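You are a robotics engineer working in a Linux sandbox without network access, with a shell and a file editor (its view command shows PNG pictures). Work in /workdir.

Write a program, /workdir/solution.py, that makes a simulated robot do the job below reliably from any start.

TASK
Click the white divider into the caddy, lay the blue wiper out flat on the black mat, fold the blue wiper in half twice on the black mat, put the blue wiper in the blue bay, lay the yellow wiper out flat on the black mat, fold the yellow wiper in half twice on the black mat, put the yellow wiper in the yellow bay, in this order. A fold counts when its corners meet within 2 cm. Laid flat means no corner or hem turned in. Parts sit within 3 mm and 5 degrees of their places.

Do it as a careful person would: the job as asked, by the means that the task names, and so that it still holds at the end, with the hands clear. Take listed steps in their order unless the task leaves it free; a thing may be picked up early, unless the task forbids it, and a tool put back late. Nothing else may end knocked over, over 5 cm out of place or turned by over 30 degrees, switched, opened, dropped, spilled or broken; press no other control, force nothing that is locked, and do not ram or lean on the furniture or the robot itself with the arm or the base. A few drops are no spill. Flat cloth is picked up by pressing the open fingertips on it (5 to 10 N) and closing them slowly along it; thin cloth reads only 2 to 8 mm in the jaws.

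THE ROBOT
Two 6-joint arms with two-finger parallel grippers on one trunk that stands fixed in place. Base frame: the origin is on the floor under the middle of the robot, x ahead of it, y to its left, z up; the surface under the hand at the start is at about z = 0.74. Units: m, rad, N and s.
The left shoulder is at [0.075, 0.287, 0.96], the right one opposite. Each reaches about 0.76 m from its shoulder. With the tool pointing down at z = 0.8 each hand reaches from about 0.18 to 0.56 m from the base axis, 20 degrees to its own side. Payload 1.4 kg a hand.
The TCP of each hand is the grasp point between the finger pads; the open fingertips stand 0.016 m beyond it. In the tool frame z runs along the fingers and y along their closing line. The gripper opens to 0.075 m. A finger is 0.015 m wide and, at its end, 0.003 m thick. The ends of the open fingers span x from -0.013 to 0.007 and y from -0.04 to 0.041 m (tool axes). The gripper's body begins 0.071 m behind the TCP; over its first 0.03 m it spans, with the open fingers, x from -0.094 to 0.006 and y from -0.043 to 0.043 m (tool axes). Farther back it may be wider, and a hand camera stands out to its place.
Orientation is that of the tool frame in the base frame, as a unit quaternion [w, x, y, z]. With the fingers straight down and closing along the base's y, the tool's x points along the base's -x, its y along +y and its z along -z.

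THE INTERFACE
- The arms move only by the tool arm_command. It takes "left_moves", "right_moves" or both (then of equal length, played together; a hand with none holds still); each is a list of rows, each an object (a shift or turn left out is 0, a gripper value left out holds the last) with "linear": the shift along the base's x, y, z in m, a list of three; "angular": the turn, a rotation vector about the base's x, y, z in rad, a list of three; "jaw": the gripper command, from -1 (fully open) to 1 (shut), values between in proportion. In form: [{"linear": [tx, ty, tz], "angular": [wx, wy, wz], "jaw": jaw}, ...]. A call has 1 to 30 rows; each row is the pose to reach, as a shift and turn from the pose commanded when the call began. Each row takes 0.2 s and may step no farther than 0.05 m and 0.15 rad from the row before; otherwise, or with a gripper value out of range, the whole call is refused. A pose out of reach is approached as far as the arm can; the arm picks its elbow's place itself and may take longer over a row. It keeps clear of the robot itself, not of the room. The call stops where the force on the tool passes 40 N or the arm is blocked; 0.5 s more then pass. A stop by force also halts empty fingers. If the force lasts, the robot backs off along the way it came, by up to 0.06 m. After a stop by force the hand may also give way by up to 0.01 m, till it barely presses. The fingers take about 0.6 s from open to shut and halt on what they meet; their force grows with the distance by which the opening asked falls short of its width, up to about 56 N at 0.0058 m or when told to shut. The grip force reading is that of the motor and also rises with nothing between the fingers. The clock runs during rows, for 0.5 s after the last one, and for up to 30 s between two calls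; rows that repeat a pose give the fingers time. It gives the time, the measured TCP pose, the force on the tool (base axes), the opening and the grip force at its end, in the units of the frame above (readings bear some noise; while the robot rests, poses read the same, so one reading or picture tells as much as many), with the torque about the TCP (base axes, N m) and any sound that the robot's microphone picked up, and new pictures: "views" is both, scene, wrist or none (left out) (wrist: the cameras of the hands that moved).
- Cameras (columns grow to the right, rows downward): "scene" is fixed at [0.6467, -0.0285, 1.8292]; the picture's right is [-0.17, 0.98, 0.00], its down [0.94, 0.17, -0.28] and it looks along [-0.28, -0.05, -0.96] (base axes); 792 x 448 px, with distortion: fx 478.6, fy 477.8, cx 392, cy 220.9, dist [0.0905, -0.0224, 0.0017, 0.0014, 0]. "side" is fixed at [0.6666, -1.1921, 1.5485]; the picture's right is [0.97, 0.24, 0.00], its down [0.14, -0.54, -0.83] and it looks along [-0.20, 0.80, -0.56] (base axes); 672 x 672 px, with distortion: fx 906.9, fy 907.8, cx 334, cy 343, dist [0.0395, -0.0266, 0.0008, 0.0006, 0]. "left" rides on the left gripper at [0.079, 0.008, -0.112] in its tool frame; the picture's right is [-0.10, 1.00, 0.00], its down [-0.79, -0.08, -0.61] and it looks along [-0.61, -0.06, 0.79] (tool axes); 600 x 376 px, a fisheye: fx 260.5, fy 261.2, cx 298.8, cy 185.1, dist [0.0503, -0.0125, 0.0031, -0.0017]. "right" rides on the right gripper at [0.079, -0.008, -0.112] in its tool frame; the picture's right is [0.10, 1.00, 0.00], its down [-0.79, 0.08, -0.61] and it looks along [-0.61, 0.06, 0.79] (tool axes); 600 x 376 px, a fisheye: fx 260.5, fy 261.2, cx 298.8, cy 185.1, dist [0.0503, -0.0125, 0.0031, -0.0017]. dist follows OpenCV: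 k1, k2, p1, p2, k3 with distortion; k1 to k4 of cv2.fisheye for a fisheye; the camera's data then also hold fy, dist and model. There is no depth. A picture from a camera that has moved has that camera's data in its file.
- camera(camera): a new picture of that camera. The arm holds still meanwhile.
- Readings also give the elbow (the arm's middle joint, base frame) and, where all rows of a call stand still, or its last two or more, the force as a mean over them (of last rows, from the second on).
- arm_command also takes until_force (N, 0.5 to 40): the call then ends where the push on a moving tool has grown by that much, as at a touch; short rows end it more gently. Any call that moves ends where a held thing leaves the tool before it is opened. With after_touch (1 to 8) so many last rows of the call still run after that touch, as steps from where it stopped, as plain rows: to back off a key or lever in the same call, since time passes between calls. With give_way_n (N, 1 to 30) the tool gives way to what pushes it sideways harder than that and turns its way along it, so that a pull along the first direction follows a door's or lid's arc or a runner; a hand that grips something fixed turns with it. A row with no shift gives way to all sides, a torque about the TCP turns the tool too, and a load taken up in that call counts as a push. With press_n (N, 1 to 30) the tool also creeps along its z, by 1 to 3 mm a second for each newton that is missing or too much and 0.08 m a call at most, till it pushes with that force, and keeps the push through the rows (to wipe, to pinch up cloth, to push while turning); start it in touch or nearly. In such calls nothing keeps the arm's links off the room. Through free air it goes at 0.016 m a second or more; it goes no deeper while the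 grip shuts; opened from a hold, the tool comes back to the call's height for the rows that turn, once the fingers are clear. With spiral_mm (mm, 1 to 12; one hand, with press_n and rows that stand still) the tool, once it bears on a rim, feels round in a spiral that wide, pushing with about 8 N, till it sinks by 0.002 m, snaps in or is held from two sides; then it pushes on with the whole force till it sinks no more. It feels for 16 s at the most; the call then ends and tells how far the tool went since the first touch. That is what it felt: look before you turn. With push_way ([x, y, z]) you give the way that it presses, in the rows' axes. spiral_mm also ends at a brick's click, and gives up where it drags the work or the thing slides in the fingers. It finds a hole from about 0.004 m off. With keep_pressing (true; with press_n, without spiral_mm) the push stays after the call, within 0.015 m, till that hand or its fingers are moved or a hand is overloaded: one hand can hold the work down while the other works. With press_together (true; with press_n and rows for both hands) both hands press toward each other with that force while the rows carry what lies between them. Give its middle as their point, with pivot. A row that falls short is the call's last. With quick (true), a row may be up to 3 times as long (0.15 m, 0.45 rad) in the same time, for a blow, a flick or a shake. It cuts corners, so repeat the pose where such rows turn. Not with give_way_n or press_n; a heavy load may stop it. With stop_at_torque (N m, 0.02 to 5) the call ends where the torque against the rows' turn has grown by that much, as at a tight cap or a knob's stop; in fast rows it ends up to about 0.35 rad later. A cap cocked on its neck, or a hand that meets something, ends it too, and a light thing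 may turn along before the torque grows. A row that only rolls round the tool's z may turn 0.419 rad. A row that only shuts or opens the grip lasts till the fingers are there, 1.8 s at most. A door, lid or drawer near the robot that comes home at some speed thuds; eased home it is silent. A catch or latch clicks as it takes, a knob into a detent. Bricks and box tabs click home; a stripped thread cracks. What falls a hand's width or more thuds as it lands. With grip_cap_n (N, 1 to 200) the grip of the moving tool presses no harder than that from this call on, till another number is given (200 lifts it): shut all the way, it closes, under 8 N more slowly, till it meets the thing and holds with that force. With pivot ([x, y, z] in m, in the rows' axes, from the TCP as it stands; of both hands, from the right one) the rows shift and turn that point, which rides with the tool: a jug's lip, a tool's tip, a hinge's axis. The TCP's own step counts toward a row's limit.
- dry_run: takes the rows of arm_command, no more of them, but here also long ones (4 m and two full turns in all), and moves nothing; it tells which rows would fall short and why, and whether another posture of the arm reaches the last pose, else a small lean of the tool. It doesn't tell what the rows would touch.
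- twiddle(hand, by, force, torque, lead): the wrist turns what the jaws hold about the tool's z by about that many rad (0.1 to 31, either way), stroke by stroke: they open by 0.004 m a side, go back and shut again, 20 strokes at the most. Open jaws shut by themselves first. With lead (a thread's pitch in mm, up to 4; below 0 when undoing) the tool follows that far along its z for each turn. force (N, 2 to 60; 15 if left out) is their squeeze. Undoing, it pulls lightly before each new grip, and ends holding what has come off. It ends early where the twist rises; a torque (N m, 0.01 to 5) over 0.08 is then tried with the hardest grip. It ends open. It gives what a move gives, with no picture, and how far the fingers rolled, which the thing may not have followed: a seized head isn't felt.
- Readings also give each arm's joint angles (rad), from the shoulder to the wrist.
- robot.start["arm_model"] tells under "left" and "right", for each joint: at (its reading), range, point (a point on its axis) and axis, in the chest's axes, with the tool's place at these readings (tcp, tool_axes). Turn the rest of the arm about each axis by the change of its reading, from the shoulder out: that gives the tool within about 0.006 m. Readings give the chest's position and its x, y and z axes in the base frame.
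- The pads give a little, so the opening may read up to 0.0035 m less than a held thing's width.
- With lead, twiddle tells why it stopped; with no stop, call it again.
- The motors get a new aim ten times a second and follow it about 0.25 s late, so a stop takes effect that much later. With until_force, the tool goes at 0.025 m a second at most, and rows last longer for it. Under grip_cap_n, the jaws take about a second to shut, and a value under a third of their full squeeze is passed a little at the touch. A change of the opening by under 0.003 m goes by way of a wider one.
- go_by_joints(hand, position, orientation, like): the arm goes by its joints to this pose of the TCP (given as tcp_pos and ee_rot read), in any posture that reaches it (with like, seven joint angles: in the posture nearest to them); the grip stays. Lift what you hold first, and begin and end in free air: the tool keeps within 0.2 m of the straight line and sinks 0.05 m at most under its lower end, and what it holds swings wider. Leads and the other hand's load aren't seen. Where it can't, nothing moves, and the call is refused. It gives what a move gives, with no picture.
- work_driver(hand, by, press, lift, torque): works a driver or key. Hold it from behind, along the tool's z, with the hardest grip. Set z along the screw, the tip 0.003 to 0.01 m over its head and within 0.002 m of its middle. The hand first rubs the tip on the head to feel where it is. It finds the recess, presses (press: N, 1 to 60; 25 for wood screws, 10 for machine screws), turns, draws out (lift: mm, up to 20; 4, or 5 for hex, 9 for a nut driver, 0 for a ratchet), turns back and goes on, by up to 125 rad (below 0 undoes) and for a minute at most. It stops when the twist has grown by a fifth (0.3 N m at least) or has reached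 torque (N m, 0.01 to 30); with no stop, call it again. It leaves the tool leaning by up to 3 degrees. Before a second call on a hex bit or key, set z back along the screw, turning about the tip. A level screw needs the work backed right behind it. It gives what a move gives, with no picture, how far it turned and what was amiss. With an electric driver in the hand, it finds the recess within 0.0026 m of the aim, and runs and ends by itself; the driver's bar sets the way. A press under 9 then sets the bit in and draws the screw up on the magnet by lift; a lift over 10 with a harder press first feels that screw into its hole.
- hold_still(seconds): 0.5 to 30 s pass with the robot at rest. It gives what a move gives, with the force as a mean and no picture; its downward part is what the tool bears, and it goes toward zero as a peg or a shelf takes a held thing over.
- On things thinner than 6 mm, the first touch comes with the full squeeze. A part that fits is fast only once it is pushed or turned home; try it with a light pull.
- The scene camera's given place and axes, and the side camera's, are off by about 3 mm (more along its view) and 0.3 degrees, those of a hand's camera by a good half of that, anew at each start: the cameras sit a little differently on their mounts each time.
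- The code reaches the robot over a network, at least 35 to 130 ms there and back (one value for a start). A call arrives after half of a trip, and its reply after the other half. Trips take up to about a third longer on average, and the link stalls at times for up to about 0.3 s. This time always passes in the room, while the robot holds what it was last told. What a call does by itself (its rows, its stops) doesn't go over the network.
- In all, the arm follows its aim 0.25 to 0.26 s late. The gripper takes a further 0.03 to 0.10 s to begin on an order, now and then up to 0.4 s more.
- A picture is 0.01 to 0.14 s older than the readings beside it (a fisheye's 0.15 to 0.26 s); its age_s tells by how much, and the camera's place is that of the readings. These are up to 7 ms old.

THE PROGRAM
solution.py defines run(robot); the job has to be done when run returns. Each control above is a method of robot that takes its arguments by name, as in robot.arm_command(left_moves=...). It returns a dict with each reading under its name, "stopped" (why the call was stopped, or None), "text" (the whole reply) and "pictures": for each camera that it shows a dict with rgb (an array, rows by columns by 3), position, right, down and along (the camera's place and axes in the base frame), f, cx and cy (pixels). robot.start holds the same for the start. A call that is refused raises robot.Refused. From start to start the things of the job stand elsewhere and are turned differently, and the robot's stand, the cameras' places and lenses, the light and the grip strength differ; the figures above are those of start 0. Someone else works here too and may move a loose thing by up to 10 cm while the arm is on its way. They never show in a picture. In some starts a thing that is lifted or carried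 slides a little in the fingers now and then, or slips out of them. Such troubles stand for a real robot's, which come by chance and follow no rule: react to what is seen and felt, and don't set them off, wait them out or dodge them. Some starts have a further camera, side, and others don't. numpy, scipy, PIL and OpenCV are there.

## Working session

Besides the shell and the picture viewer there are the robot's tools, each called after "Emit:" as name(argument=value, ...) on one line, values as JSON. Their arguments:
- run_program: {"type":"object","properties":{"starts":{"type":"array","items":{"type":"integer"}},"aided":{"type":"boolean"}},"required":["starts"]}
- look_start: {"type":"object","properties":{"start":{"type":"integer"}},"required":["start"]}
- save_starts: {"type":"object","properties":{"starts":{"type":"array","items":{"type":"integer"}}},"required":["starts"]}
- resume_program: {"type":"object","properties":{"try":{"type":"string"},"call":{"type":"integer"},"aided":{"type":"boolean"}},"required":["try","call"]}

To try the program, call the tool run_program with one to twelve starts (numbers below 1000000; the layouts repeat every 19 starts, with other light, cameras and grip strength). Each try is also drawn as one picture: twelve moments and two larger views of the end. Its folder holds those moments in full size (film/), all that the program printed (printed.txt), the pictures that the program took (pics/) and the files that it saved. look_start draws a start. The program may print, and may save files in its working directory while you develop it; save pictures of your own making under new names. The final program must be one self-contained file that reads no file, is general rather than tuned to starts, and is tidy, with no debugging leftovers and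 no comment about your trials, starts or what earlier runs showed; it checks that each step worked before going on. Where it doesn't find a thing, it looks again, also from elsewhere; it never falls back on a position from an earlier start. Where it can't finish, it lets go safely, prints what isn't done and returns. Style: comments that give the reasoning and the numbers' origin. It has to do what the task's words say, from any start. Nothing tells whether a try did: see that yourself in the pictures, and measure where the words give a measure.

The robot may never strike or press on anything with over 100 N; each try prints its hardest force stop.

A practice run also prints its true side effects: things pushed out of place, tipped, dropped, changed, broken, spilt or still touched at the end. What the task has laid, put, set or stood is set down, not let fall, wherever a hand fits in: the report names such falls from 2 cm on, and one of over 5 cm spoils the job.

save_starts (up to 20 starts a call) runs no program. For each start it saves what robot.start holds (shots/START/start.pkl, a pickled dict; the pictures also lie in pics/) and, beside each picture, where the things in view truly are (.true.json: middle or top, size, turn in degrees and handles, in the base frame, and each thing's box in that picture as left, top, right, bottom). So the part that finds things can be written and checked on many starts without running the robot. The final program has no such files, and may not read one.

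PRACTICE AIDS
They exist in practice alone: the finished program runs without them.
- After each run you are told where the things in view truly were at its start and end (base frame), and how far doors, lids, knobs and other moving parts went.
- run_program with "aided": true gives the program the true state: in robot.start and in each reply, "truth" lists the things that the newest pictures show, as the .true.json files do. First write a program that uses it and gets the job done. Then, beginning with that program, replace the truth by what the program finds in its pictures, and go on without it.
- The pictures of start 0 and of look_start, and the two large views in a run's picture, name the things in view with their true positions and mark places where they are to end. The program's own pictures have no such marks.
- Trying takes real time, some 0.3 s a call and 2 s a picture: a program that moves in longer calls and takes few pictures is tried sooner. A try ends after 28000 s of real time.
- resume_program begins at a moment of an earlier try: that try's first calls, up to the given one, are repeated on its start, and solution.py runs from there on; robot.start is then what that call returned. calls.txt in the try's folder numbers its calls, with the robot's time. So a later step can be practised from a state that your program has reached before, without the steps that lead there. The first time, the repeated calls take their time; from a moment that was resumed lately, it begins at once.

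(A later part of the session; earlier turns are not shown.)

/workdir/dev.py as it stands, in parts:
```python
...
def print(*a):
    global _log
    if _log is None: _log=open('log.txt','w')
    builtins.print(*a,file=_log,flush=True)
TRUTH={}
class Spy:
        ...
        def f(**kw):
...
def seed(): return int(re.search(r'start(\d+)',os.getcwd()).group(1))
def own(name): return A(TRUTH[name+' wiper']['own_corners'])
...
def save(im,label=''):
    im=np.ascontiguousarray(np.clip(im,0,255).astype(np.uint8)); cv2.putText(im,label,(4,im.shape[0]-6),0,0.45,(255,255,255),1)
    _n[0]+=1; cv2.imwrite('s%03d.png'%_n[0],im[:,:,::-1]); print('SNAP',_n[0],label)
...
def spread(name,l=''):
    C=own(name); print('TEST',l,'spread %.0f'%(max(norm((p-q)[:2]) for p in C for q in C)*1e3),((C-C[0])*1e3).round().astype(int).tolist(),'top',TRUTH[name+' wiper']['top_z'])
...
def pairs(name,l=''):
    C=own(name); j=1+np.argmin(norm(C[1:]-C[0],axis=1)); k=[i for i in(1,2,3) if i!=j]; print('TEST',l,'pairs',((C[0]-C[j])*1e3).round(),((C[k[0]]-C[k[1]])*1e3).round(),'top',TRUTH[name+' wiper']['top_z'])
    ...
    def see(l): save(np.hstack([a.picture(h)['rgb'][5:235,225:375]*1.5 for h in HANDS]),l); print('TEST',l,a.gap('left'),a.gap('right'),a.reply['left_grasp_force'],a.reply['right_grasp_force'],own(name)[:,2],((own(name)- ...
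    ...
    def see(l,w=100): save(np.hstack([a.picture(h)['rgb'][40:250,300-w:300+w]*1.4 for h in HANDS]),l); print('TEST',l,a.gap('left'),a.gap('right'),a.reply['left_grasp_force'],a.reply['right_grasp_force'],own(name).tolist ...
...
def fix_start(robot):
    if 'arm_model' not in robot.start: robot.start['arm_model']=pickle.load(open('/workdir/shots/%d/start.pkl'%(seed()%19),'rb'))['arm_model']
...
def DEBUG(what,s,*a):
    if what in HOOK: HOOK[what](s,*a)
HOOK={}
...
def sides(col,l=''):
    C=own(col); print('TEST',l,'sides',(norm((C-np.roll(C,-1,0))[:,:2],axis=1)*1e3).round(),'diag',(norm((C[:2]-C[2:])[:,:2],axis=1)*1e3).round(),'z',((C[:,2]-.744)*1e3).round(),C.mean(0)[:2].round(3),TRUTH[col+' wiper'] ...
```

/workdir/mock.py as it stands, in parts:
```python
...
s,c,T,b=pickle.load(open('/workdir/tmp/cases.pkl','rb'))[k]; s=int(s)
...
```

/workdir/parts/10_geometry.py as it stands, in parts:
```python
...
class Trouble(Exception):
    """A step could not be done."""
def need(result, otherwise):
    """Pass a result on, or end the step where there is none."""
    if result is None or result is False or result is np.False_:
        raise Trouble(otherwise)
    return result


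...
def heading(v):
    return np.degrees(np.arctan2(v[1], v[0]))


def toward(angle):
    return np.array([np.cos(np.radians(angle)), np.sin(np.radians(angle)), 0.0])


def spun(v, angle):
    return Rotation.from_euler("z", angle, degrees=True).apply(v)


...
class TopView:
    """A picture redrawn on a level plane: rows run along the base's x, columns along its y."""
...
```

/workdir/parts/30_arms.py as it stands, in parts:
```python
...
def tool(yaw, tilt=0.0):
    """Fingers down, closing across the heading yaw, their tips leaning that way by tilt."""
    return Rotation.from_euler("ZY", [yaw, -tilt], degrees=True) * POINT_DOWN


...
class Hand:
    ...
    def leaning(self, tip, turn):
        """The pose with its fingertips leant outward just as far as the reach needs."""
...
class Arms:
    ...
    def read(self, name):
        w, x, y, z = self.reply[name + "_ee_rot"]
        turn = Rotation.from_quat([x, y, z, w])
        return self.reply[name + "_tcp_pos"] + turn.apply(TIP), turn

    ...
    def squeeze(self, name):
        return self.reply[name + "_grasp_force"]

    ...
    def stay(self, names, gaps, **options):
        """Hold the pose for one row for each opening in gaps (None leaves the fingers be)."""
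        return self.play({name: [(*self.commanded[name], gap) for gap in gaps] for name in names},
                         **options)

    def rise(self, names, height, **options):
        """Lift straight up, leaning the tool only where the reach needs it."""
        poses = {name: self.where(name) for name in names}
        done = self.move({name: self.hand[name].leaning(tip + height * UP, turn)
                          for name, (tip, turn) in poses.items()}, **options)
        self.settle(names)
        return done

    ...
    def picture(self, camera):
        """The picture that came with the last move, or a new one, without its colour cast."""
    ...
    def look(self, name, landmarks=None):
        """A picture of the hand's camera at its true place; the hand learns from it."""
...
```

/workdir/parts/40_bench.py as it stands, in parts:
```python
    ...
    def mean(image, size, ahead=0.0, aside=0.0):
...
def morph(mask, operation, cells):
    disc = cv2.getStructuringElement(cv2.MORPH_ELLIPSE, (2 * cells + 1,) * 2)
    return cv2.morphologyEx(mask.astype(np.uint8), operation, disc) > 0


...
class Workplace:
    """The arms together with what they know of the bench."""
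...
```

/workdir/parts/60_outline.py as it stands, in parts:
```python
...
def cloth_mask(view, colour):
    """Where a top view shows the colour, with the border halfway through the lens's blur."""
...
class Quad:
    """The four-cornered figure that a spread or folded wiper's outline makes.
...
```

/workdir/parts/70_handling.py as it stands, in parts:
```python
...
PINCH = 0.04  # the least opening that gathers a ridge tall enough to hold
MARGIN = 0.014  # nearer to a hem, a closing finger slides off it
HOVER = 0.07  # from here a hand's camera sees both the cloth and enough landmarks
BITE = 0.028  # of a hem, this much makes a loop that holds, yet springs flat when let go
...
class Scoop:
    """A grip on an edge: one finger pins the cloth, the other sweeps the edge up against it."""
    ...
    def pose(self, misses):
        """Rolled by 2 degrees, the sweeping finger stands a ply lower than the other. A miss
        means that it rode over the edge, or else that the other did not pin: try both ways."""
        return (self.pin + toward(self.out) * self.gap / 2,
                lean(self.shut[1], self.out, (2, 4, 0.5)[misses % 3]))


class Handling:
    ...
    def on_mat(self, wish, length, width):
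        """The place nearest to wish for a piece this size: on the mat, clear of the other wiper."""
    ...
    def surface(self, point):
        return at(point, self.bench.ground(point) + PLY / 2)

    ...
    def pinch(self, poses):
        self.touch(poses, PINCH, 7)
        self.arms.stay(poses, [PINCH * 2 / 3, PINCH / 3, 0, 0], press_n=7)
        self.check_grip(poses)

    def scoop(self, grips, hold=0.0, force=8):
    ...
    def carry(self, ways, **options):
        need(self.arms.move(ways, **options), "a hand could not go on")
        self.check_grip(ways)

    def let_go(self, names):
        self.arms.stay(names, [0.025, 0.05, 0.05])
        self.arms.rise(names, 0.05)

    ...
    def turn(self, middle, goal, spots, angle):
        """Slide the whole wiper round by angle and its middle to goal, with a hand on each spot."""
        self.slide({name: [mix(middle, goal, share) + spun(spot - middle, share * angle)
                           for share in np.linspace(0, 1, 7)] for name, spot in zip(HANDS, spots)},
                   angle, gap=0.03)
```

```bash
cd /workdir && cat > parts/80_fold.py <<'E'
class FirstFold(Handling):
    """Lift the flat wiper by the middles of its side hems: its halves then hang equally long."""

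    def run(self):
        quad = Quad(self.see())
        middles = {"left": quad.corners[2:].mean(0), "right": quad.corners[:2].mean(0)}
        across = heading(middles["left"] - middles["right"])
        self.pinch({name: self.hand[name].pose(
            self.surface(middles[name] - SIDE[name] * MARGIN * toward(across)),
            across - 90 - 90 * SIDE[name], 15) for name in HANDS})
        drop = (WIPER_SIDE - PINCH) / 2
        crease = self.on_mat(SecondFold.STRIP - [0.02, 0, 0], WIPER_SIDE / 2, WIPER_SIDE)
        crease[0] -= WIPER_SIDE / 4 - PINCH / 2

        def path(*stations):
            return {name: [self.hand[name].leaning(
                crease + [ahead, SIDE[name] * (WIPER_SIDE / 2 - MARGIN + 0.004), height],
                tool(-90 * SIDE[name], 15)) for ahead, height in stations] for name in HANDS}

        self.arms.rise(HANDS, 0.06, speed=0.08)
        self.carry(path((drop + 0.02, drop + 0.025)), speed=0.08, rest=4)
        self.carry(path((drop, drop - 0.008), (0.02, 0.014), (0, 0.007)), speed=0.07)
        self.let_go(HANDS, 0.035)


class SecondFold(Handling):
    """Hang the strip from one end, lay half of it down, and bring that end back over the other."""

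    # Where both hands, facing each other, clear the trunk at the strip's near end.
    STRIP = np.array([0.49, -0.04, MAT_Z])
    ASIDE = 0.02  # from the strip's side to the middle of the fingertips
    TILT = 27  # so that the two grippers' bodies clear each other

    def run(self):
        self.fold(self.line_up())

    def line_up(self):
        """Turn the strip clockwise to lie straight ahead, with its open side on the right."""
        place = self.on_mat(self.STRIP, WIPER_SIDE / 2, WIPER_SIDE / 2 + 0.04)
        for _ in range(4):
            quad = Quad(self.see())
            angle = quad.angle + 90 * (quad.sides[1] > quad.sides[0])
            print("TEST strip", (quad.sides * 1e3).round(), (quad.bluntness * 1e3).round(), round(quad.waviness * 1e3), round(angle), quad.middle - place)
            DEBUG("strip", self)
            if abs(angle) < 12 and norm(quad.middle - place) < 0.018:
                return quad
            self.turn(quad.middle, place, [quad.middle + s * toward(angle) for s in (0.08, -0.1)],
                      -angle)
        raise Trouble("the strip cannot be turned")

    def fold(self, quad):
        corners = {"left": quad.corners[3], "right": quad.corners[0]}
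        grips = {name: Scoop(self.surface(corner + spun([BITE, -SIDE[name] * self.ASIDE, 0],
                                                        quad.angle)) + PLY * UP,
                             quad.angle + 180, quad.angle - 90 * SIDE[name], self.TILT)
                 for name, corner in corners.items()}
        self.scoop(grips, force=10)
        DEBUG("held", self)
        drop, end = WIPER_SIDE - BITE, np.array([0.37, quad.middle[1], MAT_Z])
        ends = {name: end + [0, SIDE[name] * quad.sides[3] / 2, 0] for name in HANDS}

        def path(*stations):
            return {name: [self.hand[name].leaning(
                ends[name] + [ahead, -SIDE[name] * self.ASIDE, height],
                tool(-90 * SIDE[name], self.TILT)) for ahead, height in stations] for name in HANDS}

        self.carry(path((0.01, 0.03), (0.05, drop - 0.04), (0, drop + 0.03), (-0.03, drop + 0.02)),
                   speed=0.1, rest=5)
        DEBUG("hung", self)
        self.carry(path((0.02, drop - 0.015), (0.165, drop - 0.145)), speed=0.07, views="wrist")
        for stations in ([(0.11, 0.075), (0.06, 0.045)], [(BITE, 0.025)]):
            for name in HANDS:
                ends[name] = self.free_corner(name, ends[name])
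            DEBUG("half", self)
            self.carry(path(*stations), speed=0.06, views="wrist")
        DEBUG("down", self)
        self.let_go(HANDS)

    def free_corner(self, name, guess):
        """The corner of the lying end on a hand's side, as that hand's camera shows it."""
        cam = self.arms.look(name)
        view = TopView(cam, guess - (0.07, 0.05, 0), guess + 0.05, MAT_Z + PLY, 0.001)
        # Whatever is in the air lies beyond the fingertips, and so shows beyond them.
        mask = cloth_mask(view, self.colour) & (view.points[..., 0] < cam["hand"][0][0] - 0.02)
        points = view.points[morph(mask, cv2.MORPH_OPEN, 2)]
        need(len(points) > 100, "the lying end is not in view")
        end = points[points[:, 0] < points[:, 0].min() + 0.025]
        side = (end[:, 1] * SIDE[name]).max() * SIDE[name]
        corner = np.array([end[abs(end[:, 1] - side) < 0.025, 0].min(), side, MAT_Z])
        print("TEST free", name, corner, ((corner - guess) * 1e3).round())
        DEBUG("free", self, cam, name)
        return corner


E
python3 - <<'E'
p='/workdir/parts/70_handling.py'; s=open(p).read()
s=s.replace('''    def let_go(self, names):
        self.arms.stay(names, [0.025, 0.05, 0.05])''','''    def let_go(self, names, gap=0.05):
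        self.arms.stay(names, [gap / 2, gap, gap])''').replace("MARGIN = 0.014 ","MARGIN = 0.016 ")
open(p,'w').write(s)
s=open('/workdir/dev.py').read()
s+='''
def fold_hooks(col):
    def both(s,l,w=70,r=(60,240)): save(np.hstack([s.arms.picture(h)['rgb'][r[0]:r[1],300-w:300+w]*1.3 for h in HANDS]),l)
    def held(s): print('TEST held',[(s.arms.gap(h),s.arms.squeeze(h)) for h in HANDS]); both(s,'held',50)
    def hung(s): both(s,'hung',50,(20,300)); print('TEST hung',[s.arms.gap(h) for h in HANDS]); pairs(col,'hung')
    def free(s,c,h):
        if h=='right': save(c['rgb'][60:340,230:540]*1.3,'free')
    HOOK.update(held=held,hung=hung,free=free,strip=lambda s:pairs(col,'strip'),half=lambda s:print('TEST half',(own(col)+s.bench.mat-TRUTH['black mat']['top']).round(3).tolist()),down=lambda s:(both(s,'down'),spread(col,'down')))
'''
open('/workdir/dev.py','w').write(s)
E
cat > solution.py <<'E'
import sys; sys.path.insert(0,'/workdir')
from dev import *
@guard
def run(robot):
    fix_start(robot); w=Workplace(robot); col='blue' if seed()<57 else 'yellow'; fold_hooks(col)
    FirstFold(w,col).run(); f=SecondFold(w,col); f.run(); f.see(); spread(col,'end')
E
N=40 python3 mock.py 3 0.49,-0.05,0.285,0.14,3 | tail -7
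```

```text
TEST half [[0.347, -0.125, 0.745], [0.631, -0.111, 0.745], [0.624, 0.029, 0.745], [0.34, 0.014, 0.745]]
TEST free left [0.342  0.0169 0.743 ] [-2.  1.  0.]
TEST free right [ 0.349  -0.1296  0.743 ] [-2. -1.  0.]
TEST half [[0.347, -0.125, 0.745], [0.631, -0.111, 0.745], [0.624, 0.029, 0.745], [0.34, 0.014, 0.745]]
TEST down spread 318 [[0, 0, 0], [285, 15, 0], [277, 155, 0], [-7, 140, 0]] top 0.804
TEST end spread 318 [[0, 0, 0], [285, 15, 0], [277, 155, 0], [-7, 140, 0]] top 0.804
mock done 7s
```

```bash
cd /workdir && wc -l parts/* dev.py mock.py solution.py && cat solution.py && cat parts/10_geometry.py parts/30_arms.py
```

```text
   132 parts/10_geometry.py
    98 parts/20_landmarks.py
   328 parts/30_arms.py
   185 parts/40_bench.py
   202 parts/50_divider.py
   129 parts/60_outline.py
   162 parts/70_handling.py
   164 parts/75_flat.py
    94 parts/80_fold.py
   288 dev.py
    35 mock.py
     6 solution.py
  1823 total
import sys; sys.path.insert(0,'/workdir')
from dev import *
@guard
def run(robot):
    fix_start(robot); w=Workplace(robot); col='blue' if seed()<57 else 'yellow'; fold_hooks(col)
    FirstFold(w,col).run(); f=SecondFold(w,col); f.run(); f.see(); spread(col,'end')
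import itertools
import re

import cv2
import numpy as np
from scipy.ndimage import binary_fill_holes, gaussian_filter1d, maximum_filter1d
from scipy.spatial.transform import Rotation

# ----------------------------------------------------------------------------------------------
# Geometry and cameras. Lengths are in m; headings and tilts are in degrees.
# ----------------------------------------------------------------------------------------------

TABLE_Z = 0.74  # from the robot's description
UP = np.array([0.0, 0.0, 1.0])
norm = np.linalg.norm


class Trouble(Exception):
    """A step could not be done."""


def need(result, otherwise):
    """Pass a result on, or end the step where there is none."""
    if result is None or result is False or result is np.False_:
        raise Trouble(otherwise)
    return result


def listed(item):
    return item if isinstance(item, list) else [item]


def wrap(angle, period=360):
    return (angle + period / 2) % period - period / 2


def heading(v):
    return np.degrees(np.arctan2(v[1], v[0]))


def toward(angle):
    return np.array([np.cos(np.radians(angle)), np.sin(np.radians(angle)), 0.0])


def spun(v, angle):
    return Rotation.from_euler("z", angle, degrees=True).apply(v)


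def unit(v):
    return np.asarray(v, float) / (norm(v) + 1e-12)


def at(point, z):
    return np.array([point[0], point[1], z])


def mix(a, b, share):
    return a + (b - a) * share


def rectangle(middle, length, width, angle):
    """Corners, anticlockwise, of a level rectangle whose length lies along the heading."""
    u, v = toward(angle) * length / 2, toward(angle + 90) * width / 2
    return middle + np.array([-u - v, u - v, u + v, v - u])


def depth_inside(polygon, points):
    """How far each point lies inside a convex anticlockwise polygon (below 0: outside)."""
    a = np.asarray(polygon)[:, :2]
    along = np.roll(a, -1, axis=0) - a
    inward = np.column_stack([-along[:, 1], along[:, 0]]) / norm(along, axis=1)[:, None]
    return (np.asarray(points)[..., :2] @ inward.T - (a * inward).sum(1)).min(-1)


def project(cam, points):
    """Pixels of points in the base frame, by OpenCV's two lens models."""
    d = np.asarray(points, float) - cam["position"]
    x, y, z = d @ cam["right"], d @ cam["down"], d @ cam["along"]
    k = cam.get("dist", np.zeros(5))
    if cam.get("model") == "fisheye":
        r = np.hypot(x, y) + 1e-12
        t = np.arctan2(r, z)
        t2 = t * t
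        s = t * (1 + t2 * (k[0] + t2 * (k[1] + t2 * (k[2] + t2 * k[3])))) / r
        u, v = x * s, y * s
    else:
        a, b = x / z, y / z
        r2 = a * a + b * b
        s = 1 + r2 * (k[0] + r2 * (k[1] + r2 * k[4]))
        u = a * s + 2 * k[2] * a * b + k[3] * (r2 + 2 * a * a)
        v = b * s + k[2] * (r2 + 2 * b * b) + 2 * k[3] * a * b
    return np.stack([cam["f"] * u + cam["cx"], cam.get("fy", cam["f"]) * v + cam["cy"]], -1)


def sample(image, pixels):
    pixels = pixels.astype(np.float32)
    return cv2.remap(image, pixels[..., 0], pixels[..., 1], cv2.INTER_LINEAR)


def displaced(cam, error, pivot):
    """The camera turned by the rotation vector error[:3] about pivot and shifted by error[3:]."""
    turn = Rotation.from_rotvec(error[:3]).as_matrix()
    axes = {name: turn @ cam[name] for name in ("right", "down", "along")}
    return dict(cam, position=pivot + turn @ (cam["position"] - pivot) + error[3:], **axes)


class TopView:
    """A picture redrawn on a level plane: rows run along the base's x, columns along its y."""

    def __init__(self, cam, low, high, z, pitch):
        self.low, self.z, self.pitch = np.asarray(low[:2], float), z, pitch
        self.points = self.grid(low, high, z, pitch)
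        pixels = project(cam, self.points)
        self.rgb = sample(cam["rgb"].astype(np.float32), pixels)
        self.seen = sample(cam["clear"].astype(np.float32), pixels) > 0.99
        self.seen &= (self.points - cam["position"]) @ cam["along"] > 0

    @staticmethod
    def grid(low, high, z, pitch):
        x, y = np.meshgrid(np.arange(low[0], high[0], pitch), np.arange(low[1], high[1], pitch),
                           indexing="ij")
        return np.stack([x, y, np.full_like(x, z)], -1)

    def place(self, cells):
        """Base-frame points of OpenCV (column, row) cells."""
        xy = self.low + np.reshape(cells, (-1, 2))[:, ::-1] * self.pitch
        return np.column_stack([xy, np.full(len(xy), self.z)])

    def cell(self, points):
        return ((np.asarray(points)[..., :2] - self.low) / self.pitch)[..., ::-1]


# ----------------------------------------------------------------------------------------------
# The arms. A pose is (place of the fingertips, orientation of the tool).
# ----------------------------------------------------------------------------------------------

HANDS = ("left", "right")
SIDE = {"left": 1, "right": -1}
TIP = np.array([-0.003, 0.0, 0.016])  # middle of the fingers' ends, from the TCP, in tool axes
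OPEN = 0.075
POINT_DOWN = Rotation.from_matrix(np.diag([-1.0, 1.0, -1.0]))
# Link lengths and joint ranges, read off robot.start["arm_model"].
SHOULDER_OUT, SHOULDER_Z, UPPER_ARM, FOREARM, WRIST_LINK = 0.02, 0.96, 0.264, 0.2522, 0.074
WRIST_FROM_TCP = np.array([-0.0442, 0.0, -0.1665])
MOST_TWIST = 104  # the wrist rolls by 118 degrees either way; leaning the tool uses up the rest
# The hand's camera hangs under a tool that leans outward: at this tilt it clears the table by 2 cm.
LOW_TILT = 38
TRAVEL_Z = TABLE_Z + 0.075  # the divider and a crumpled wiper stand up to 66 mm high


def tool(yaw, tilt=0.0):
    """Fingers down, closing across the heading yaw, their tips leaning that way by tilt."""
    return Rotation.from_euler("ZY", [yaw, -tilt], degrees=True) * POINT_DOWN


def yaw_and_tilt(turn):
    across, fingers = turn.as_matrix().T[1:]
    yaw = wrap(heading(across) - 90)
    return yaw, np.degrees(np.arctan2(fingers @ toward(yaw), -fingers[2]))


def hands_apart(poses):
    """Whether two grippers keep clear, each taken as 6 cm balls round body, camera and wrist."""
    balls = np.array([(-0.055, 0, -0.09), (0, 0, -0.09), (0.06, 0, -0.115), WRIST_FROM_TCP])
    one, other = (tip + turn.apply(balls - TIP) for tip, turn in poses)
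    return norm(one[:, None] - other, axis=-1).min() > 0.12


class Hand:
    """One arm's reach, and what its camera has shown about the error of its readings."""

    # The error (rotation vector, shift) is taken as offsets of the six joints, plus the scene
    # camera's own offset, plus a part that changes over a hand's width, plus the gears' play.
    JOINT_SPREAD = np.radians([1.5, 2.5, 3.5, 4.0, 1.5, 2.5]) ** 2
    FRAME_SPREAD = np.diag([0.006] * 3 + [0.006] * 3) ** 2
    LOCAL_SPREAD = np.diag([0.005] * 3 + [0.002] * 3) ** 2
    PLAY_SPREAD = np.diag([0.003] * 3 + [0.0015] * 3) ** 2

    def __init__(self, name, start):
        self.name = name
        self.base = at(start["arm_model"][name]["point"][0], SHOULDER_Z)
        self.sightings, self.weights = [], []

    def posture(self, tip, turn):
        """Inverse kinematics: least room to a joint's end (rad), the joints' axes and places."""
        axes = turn.as_matrix()
        wrist = tip + axes @ (WRIST_FROM_TCP - TIP)
        out = unit(at(wrist - self.base, 0))
        across = np.array([-out[1], out[0], 0.0])
        pitch = np.arctan2(axes[:, 2] @ out, axes[2, 2]) % (2 * np.pi)
        shoulder = self.base + SHOULDER_OUT * out
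        knuckle = wrist - WRIST_LINK * (np.sin(pitch) * out + np.cos(pitch) * UP)
        span = knuckle - shoulder
        cosine = (span @ span - UPPER_ARM ** 2 - FOREARM ** 2) / (2 * UPPER_ARM * FOREARM)
        bend = np.arccos(min(max(cosine, -1), 1))
        lift = np.arctan2(span @ out, span[2]) - np.arctan2(FOREARM * np.sin(bend),
                                                            UPPER_ARM + FOREARM * np.cos(bend))
        elbow = shoulder + UPPER_ARM * (np.sin(lift) * out + np.cos(lift) * UP)
        swing = np.sin(pitch) * UP - np.cos(pitch) * out
        # The elbow reads 0.24 rad when straight; it is kept 0.3 rad short of that singularity.
        room = min(bend - 0.3, 2.814 - bend, 2.059 - lift, 1.535 + lift,
                   1.535 - abs(pitch - lift - bend - 0.24),
                   2.059 - np.arccos(min(max(-axes[:, 0] @ swing, -1), 1)))
        return (room, np.array([UP, across, across, across, swing, axes[:, 2]]),
                np.array([self.base, shoulder, elbow, knuckle, wrist, wrist]))

    def bearing(self, point):
        return heading(point - self.base)

    def least_tilt(self, tip, yaw, least=0):
        """The least tilt with which the fingertips reach a place, or None."""
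        if self.bearing(tip) * SIDE[self.name] < -57:
            return None  # farther across, the forearm would meet the trunk
        if abs(yaw - self.bearing(tip)) > MOST_TWIST:
            return None
        most = min(80, LOW_TILT + 250 * max(tip[2] - TABLE_Z - 0.01, 0))
        error = self.error(tip, tool(yaw, least))
        read_tip, undo = tip - error[3:], Rotation.from_rotvec(-error[:3])
        for tilt in np.arange(min(least, most), most + 1, 2):
            if self.posture(read_tip, undo * tool(yaw, tilt))[0] > 0.13:
                return tilt
        return None

    def pose(self, tip, yaw, least=0):
        tilt = self.least_tilt(tip, yaw, least)
        return tip, tool(yaw, max(least, LOW_TILT) if tilt is None else tilt)

    def leaning(self, tip, turn):
        """The pose with its fingertips leant outward just as far as the reach needs."""
        axis = toward(self.bearing(tip) - 90)
        for angle in np.radians(np.arange(0, 62, 2)):
            pose = tip, Rotation.from_rotvec(angle * axis) * turn
            if self.posture(*self.corrected(pose, -1))[0] > 0.13:
                break
        return pose

    def _features(self, tip, turn):
        _, axes, places = self.posture(tip, turn)
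        jacobian = np.hstack([axes, np.cross(axes, tip - places)]).T
        return jacobian, np.concatenate([tip / 0.12, turn.as_matrix().ravel() / 1.2])

    def _kinship(self, a, b):
        near = np.exp(-0.5 * np.sum((a[1] - b[1]) ** 2))
        return (a[0] * self.JOINT_SPREAD) @ b[0].T + self.FRAME_SPREAD + near * self.LOCAL_SPREAD

    def error(self, tip, turn):
        """The expected error of the readings at a pose (Gaussian process regression)."""
        if not self.sightings:
            return np.zeros(6)
        here = self._features(tip, turn)
        error = sum(self._kinship(here, s[0]) @ w for s, w in zip(self.sightings, self.weights))
        # The play stays as last seen so long as the hand has hardly moved.
        still = np.exp(-0.5 * np.sum((here[1] - self.sightings[-1][0][1]) ** 2) / 0.6 ** 2)
        return error + still * self.PLAY_SPREAD @ self.weights[-1]

    def learn(self, tip, turn, error, spread):
        self.sightings = self.sightings[-19:] + [(self._features(tip, turn), error, spread)]
        matrix = np.block([[self._kinship(a[0], b[0]) + (a is b) * (a[2] + self.PLAY_SPREAD)
                            for b in self.sightings] for a in self.sightings])
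        errors = np.concatenate([s[1] for s in self.sightings])
        self.weights = np.linalg.solve(matrix, errors).reshape(-1, 6)

    def corrected(self, pose, sign):
        """From a read pose to the true one (sign 1), or back (sign -1)."""
        error = sign * self.error(*pose)
        return pose[0] + error[3:], Rotation.from_rotvec(error[:3]) * pose[1]


class Arms:
    """Moves the hands to true poses and gives pictures with true camera places."""

    def __init__(self, robot):
        self.robot, self.reply = robot, robot.start
        self.hand = {name: Hand(name, robot.start) for name in HANDS}
        self.commanded = {name: self.read(name) for name in HANDS}
        self.landmarks = self.grey_patch = None
        self.tint = {}

    def read(self, name):
        w, x, y, z = self.reply[name + "_ee_rot"]
        turn = Rotation.from_quat([x, y, z, w])
        return self.reply[name + "_tcp_pos"] + turn.apply(TIP), turn

    def where(self, name):
        return self.hand[name].corrected(self.read(name), 1)

    def gap(self, name):
        return self.reply[name + "_finger_gap"]

    def squeeze(self, name):
        return self.reply[name + "_grasp_force"]

    def heard(self):
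        return self.reply["text"].partition("heard:")[2].partition("\n")[0]

    def push(self, name):
        """How hard the hand bears on what is under it."""
        return self.reply.get(name + "_mean force", self.reply[name + "_force"])[2]

    def play(self, rows, views=None, **options):
        """Play each hand's rows of (fingertips, orientation, opening), given as they are read.

        Tells whether all of them were reached.
        """
        if "press_n" in options:
            options["push_way"] = [0, 0, -1]  # along leaning fingers it would skid
        while all(rows.values()):
            call = dict(options)
            for name in rows:
                tip, turn = self.commanded[name]
                moves = call[name + "_moves"] = []
                for to, to_turn, gap in rows[name][:30]:
                    shift = to - to_turn.apply(TIP) - tip + turn.apply(TIP)
                    moves.append({"linear": shift.tolist(),
                                  "angular": (to_turn * turn.inv()).as_rotvec().tolist()})
                    if gap is not None:
                        moves[-1]["jaw"] = float(np.clip(1 - 2 * gap / OPEN, -1, 1))
                    self.commanded[name] = to, to_turn
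                if views and len(rows[name]) <= 30:
                    call["views"] = views
            self.reply = self.robot.arm_command(**call)
            text = self.reply["text"]
            short = bool(self.reply["stopped"]) or "out of reach" in text
            if short or "press_n" in options:
                self.settle(rows)
            # Cloth that only settles in the jaws stops a call too; the caller checks its grip.
            stirred = re.search(r"stopped in row (\d+).*left the tool", text)
            if short and not stirred:
                return False
            rows = {name: r[int(stirred[1]) if stirred else 30:] for name, r in rows.items()}
            if stirred and all(rows.values()):  # the arm was behind its rows when it stopped
                bridge = self.rows_through({name: r[0][:2] for name, r in rows.items()}, 0.2, None)
                rows = {name: bridge[name][:-1] + rows[name] for name in rows}
        return True

    def rows_through(self, ways, speed, gap):
        rows, last = {name: [] for name in ways}, dict(self.commanded)
        gaps = gap if isinstance(gap, dict) else dict.fromkeys(ways, gap)
        for stage in zip(*map(listed, ways.values())):
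            goal = dict(zip(ways, stage))
            shift = {name: goal[name][0] - last[name][0] for name in ways}
            swing = {name: (goal[name][1] * last[name][1].inv()).as_rotvec() for name in ways}
            # A row lasts 0.2 s and may turn 0.15 rad.
            count = max(int(max(norm(shift[name]) / (0.2 * speed), norm(swing[name]) / 0.12))
                        for name in ways) + 1
            for name, share in itertools.product(ways, np.arange(1, count + 1) / count):
                rows[name].append((last[name][0] + share * shift[name],
                                   Rotation.from_rotvec(share * swing[name]) * last[name][1],
                                   gaps[name]))
            last = goal
        return rows

    def move(self, ways, **options):
        """Move hands together through true poses: ways holds a pose or a list for each hand."""
        return self.glide({name: [self.hand[name].corrected(pose, -1) for pose in listed(way)]
                           for name, way in ways.items()}, **options)

    def glide(self, ways, speed=0.15, gap=None, rest=0, **options):
        """The same for poses as they are read; rest rows at the end let the arm catch up."""
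        rows = self.rows_through(ways, speed, gap)
        if options.get("views"):
            rest = max(rest, 3)  # the arm and the picture are each a quarter of a second late
        return self.play({name: r + r[-1:] * rest for name, r in rows.items()}, **options)

    def travel(self, goals, **options):
        """Go to poses in arcs round the shoulders, high enough to pass over everything."""
        ways = {}
        for name, (goal, goal_turn) in goals.items():
            hand, ends = self.hand[name], (self.where(name), (goal, goal_turn))
            floor = TRAVEL_Z if norm((goal - ends[0][0])[:2]) > 0.03 else 0
            ends = np.array([(hand.bearing(tip), norm((tip - hand.base)[:2]), max(tip[2], floor),
                              *yaw_and_tilt(turn)) for tip, turn in ends])
            ends[:, 3] = ends[:, 0] + np.clip(wrap(ends[:, 3] - ends[:, 0]), -MOST_TWIST, MOST_TWIST)
            ways[name] = [hand.leaning(at(hand.base + radius * toward(bearing), z), tool(yaw, tilt))
                          for bearing, radius, z, yaw, tilt in np.linspace(*ends, 5)]
            ways[name].append((goal, goal_turn))
        done = self.move(ways, speed=0.22, rest=1, **options)
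        self.settle(goals)
        return done

    def untangle(self, name, tip, turn):
        """Let the robot find its own way to a pose, where a straight one has failed."""
        try:
            self.reply = self.robot.go_by_joints(hand=name, position=(tip - turn.apply(TIP)).tolist(),
                                                 orientation=np.roll(turn.as_quat(), 1).tolist())
        except self.robot.Refused as refusal:
            print(f"The {name} arm finds no way: {refusal}")
        self.settle([name])

    def stay(self, names, gaps, **options):
        """Hold the pose for one row for each opening in gaps (None leaves the fingers be)."""
        return self.play({name: [(*self.commanded[name], gap) for gap in gaps] for name in names},
                         **options)

    def rise(self, names, height, **options):
        """Lift straight up, leaning the tool only where the reach needs it."""
        poses = {name: self.where(name) for name in names}
        done = self.move({name: self.hand[name].leaning(tip + height * UP, turn)
                          for name, (tip, turn) in poses.items()}, **options)
        self.settle(names)
        return done

    def settle(self, names):
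        """In free air the arm rests where it is told: this sheds what pressing left unknown."""
        self.commanded.update({name: self.read(name) for name in names})

    def picture(self, camera):
        """The picture that came with the last move, or a new one, without its colour cast."""
        cam = self.reply["pictures"].pop(camera, None)
        cam = dict(cam or self.robot.camera(camera=camera)["pictures"][camera])
        cam["clear"] = np.ones(cam["rgb"].shape[:2], bool)
        if camera in HANDS:
            cam["clear"] = clear_of_gripper(cam, *self.read(camera), self.gap(camera))
        if camera not in self.tint and self.grey_patch is not None:
            seen = sample(cam["rgb"] * cam["clear"][..., None], project(cam, self.grey_patch))
            grey = seen[(seen.min(-1) > 25) & (seen.min(-1) > 0.7 * seen.max(-1))]
            if len(grey) > 400:
                self.tint[camera] = np.float32(grey.mean() / grey.mean(0))
        cam["rgb"] = cam["rgb"] * self.tint.get(camera, np.ones(3, np.float32))
        return cam

    def look(self, name, landmarks=None):
        """A picture of the hand's camera at its true place; the hand learns from it."""
        cam, hand, (tip, turn) = self.picture(name), self.hand[name], self.read(name)
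        guess = hand.error(tip, turn)
        edges = (landmarks or self.landmarks)(displaced(cam, guess, tip)["position"])
        # Unseen, the hand may be 6 degrees (30 pixels) off; later, a degree or two.
        angle, shift, reaches = 0.06, 0.012, (30, 20, 10, 5, 3, 3)
        if len(hand.sightings) > 1:
            angle, shift, reaches = 0.015, 0.006, (12, 7, 4, 3)
        error, information, fitted = fit_edges(lambda x: displaced(cam, x, tip), edge_layers(cam),
                                               edges, guess,
                                               np.diag([angle] * 3 + [shift] * 3) ** 2, reaches)
        if len(fitted) >= 35:
            hand.learn(tip, turn, error, np.linalg.inv(information / 2 + np.eye(6) * 100))
        cam["located"] = len(fitted) >= 100
        if not cam["located"]:
            error = hand.error(tip, turn)
        cam["hand"] = tip + error[3:], Rotation.from_rotvec(error[:3]) * turn
        return displaced(cam, error, tip)


def clear_of_gripper(cam, tip, turn, gap):
    """The pixels of a hand's camera that lie inside its image circle and beside the gripper."""
    g = gap / 2
    # Hulls, in tool axes, that just cover a finger and the gripper's body in the picture.
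    finger = np.array([(0.004, g - 0.001, 0.018), (0.004, g + 0.005, 0.018),
                       (0.008, g + 0.013, -0.03), (0.012, g + 0.021, -0.068),
                       (0.004, g + 0.02, -0.082), (-0.055, g - 0.002, -0.068),
                       (0.008, g - 0.001, -0.068)])
    body = [(0.008, s * y, z) for s in (1, -1)
            for y, z in ((0.044, -0.071), (0, -0.071), (0.04, -0.095), (0.03, -0.125))]
    clear = np.zeros(cam["rgb"].shape[:2], np.uint8)
    cv2.circle(clear, (round(cam["cx"]), round(cam["cy"])), clear.shape[1] // 2 - 2, 1, -1)
    for solid in (finger, finger * [1, -1, 1], body):
        pixels = project(cam, tip + turn.apply(solid - TIP))
        cv2.fillConvexPoly(clear, cv2.convexHull(pixels.astype(np.int32)), 0)
    return clear > 0
```

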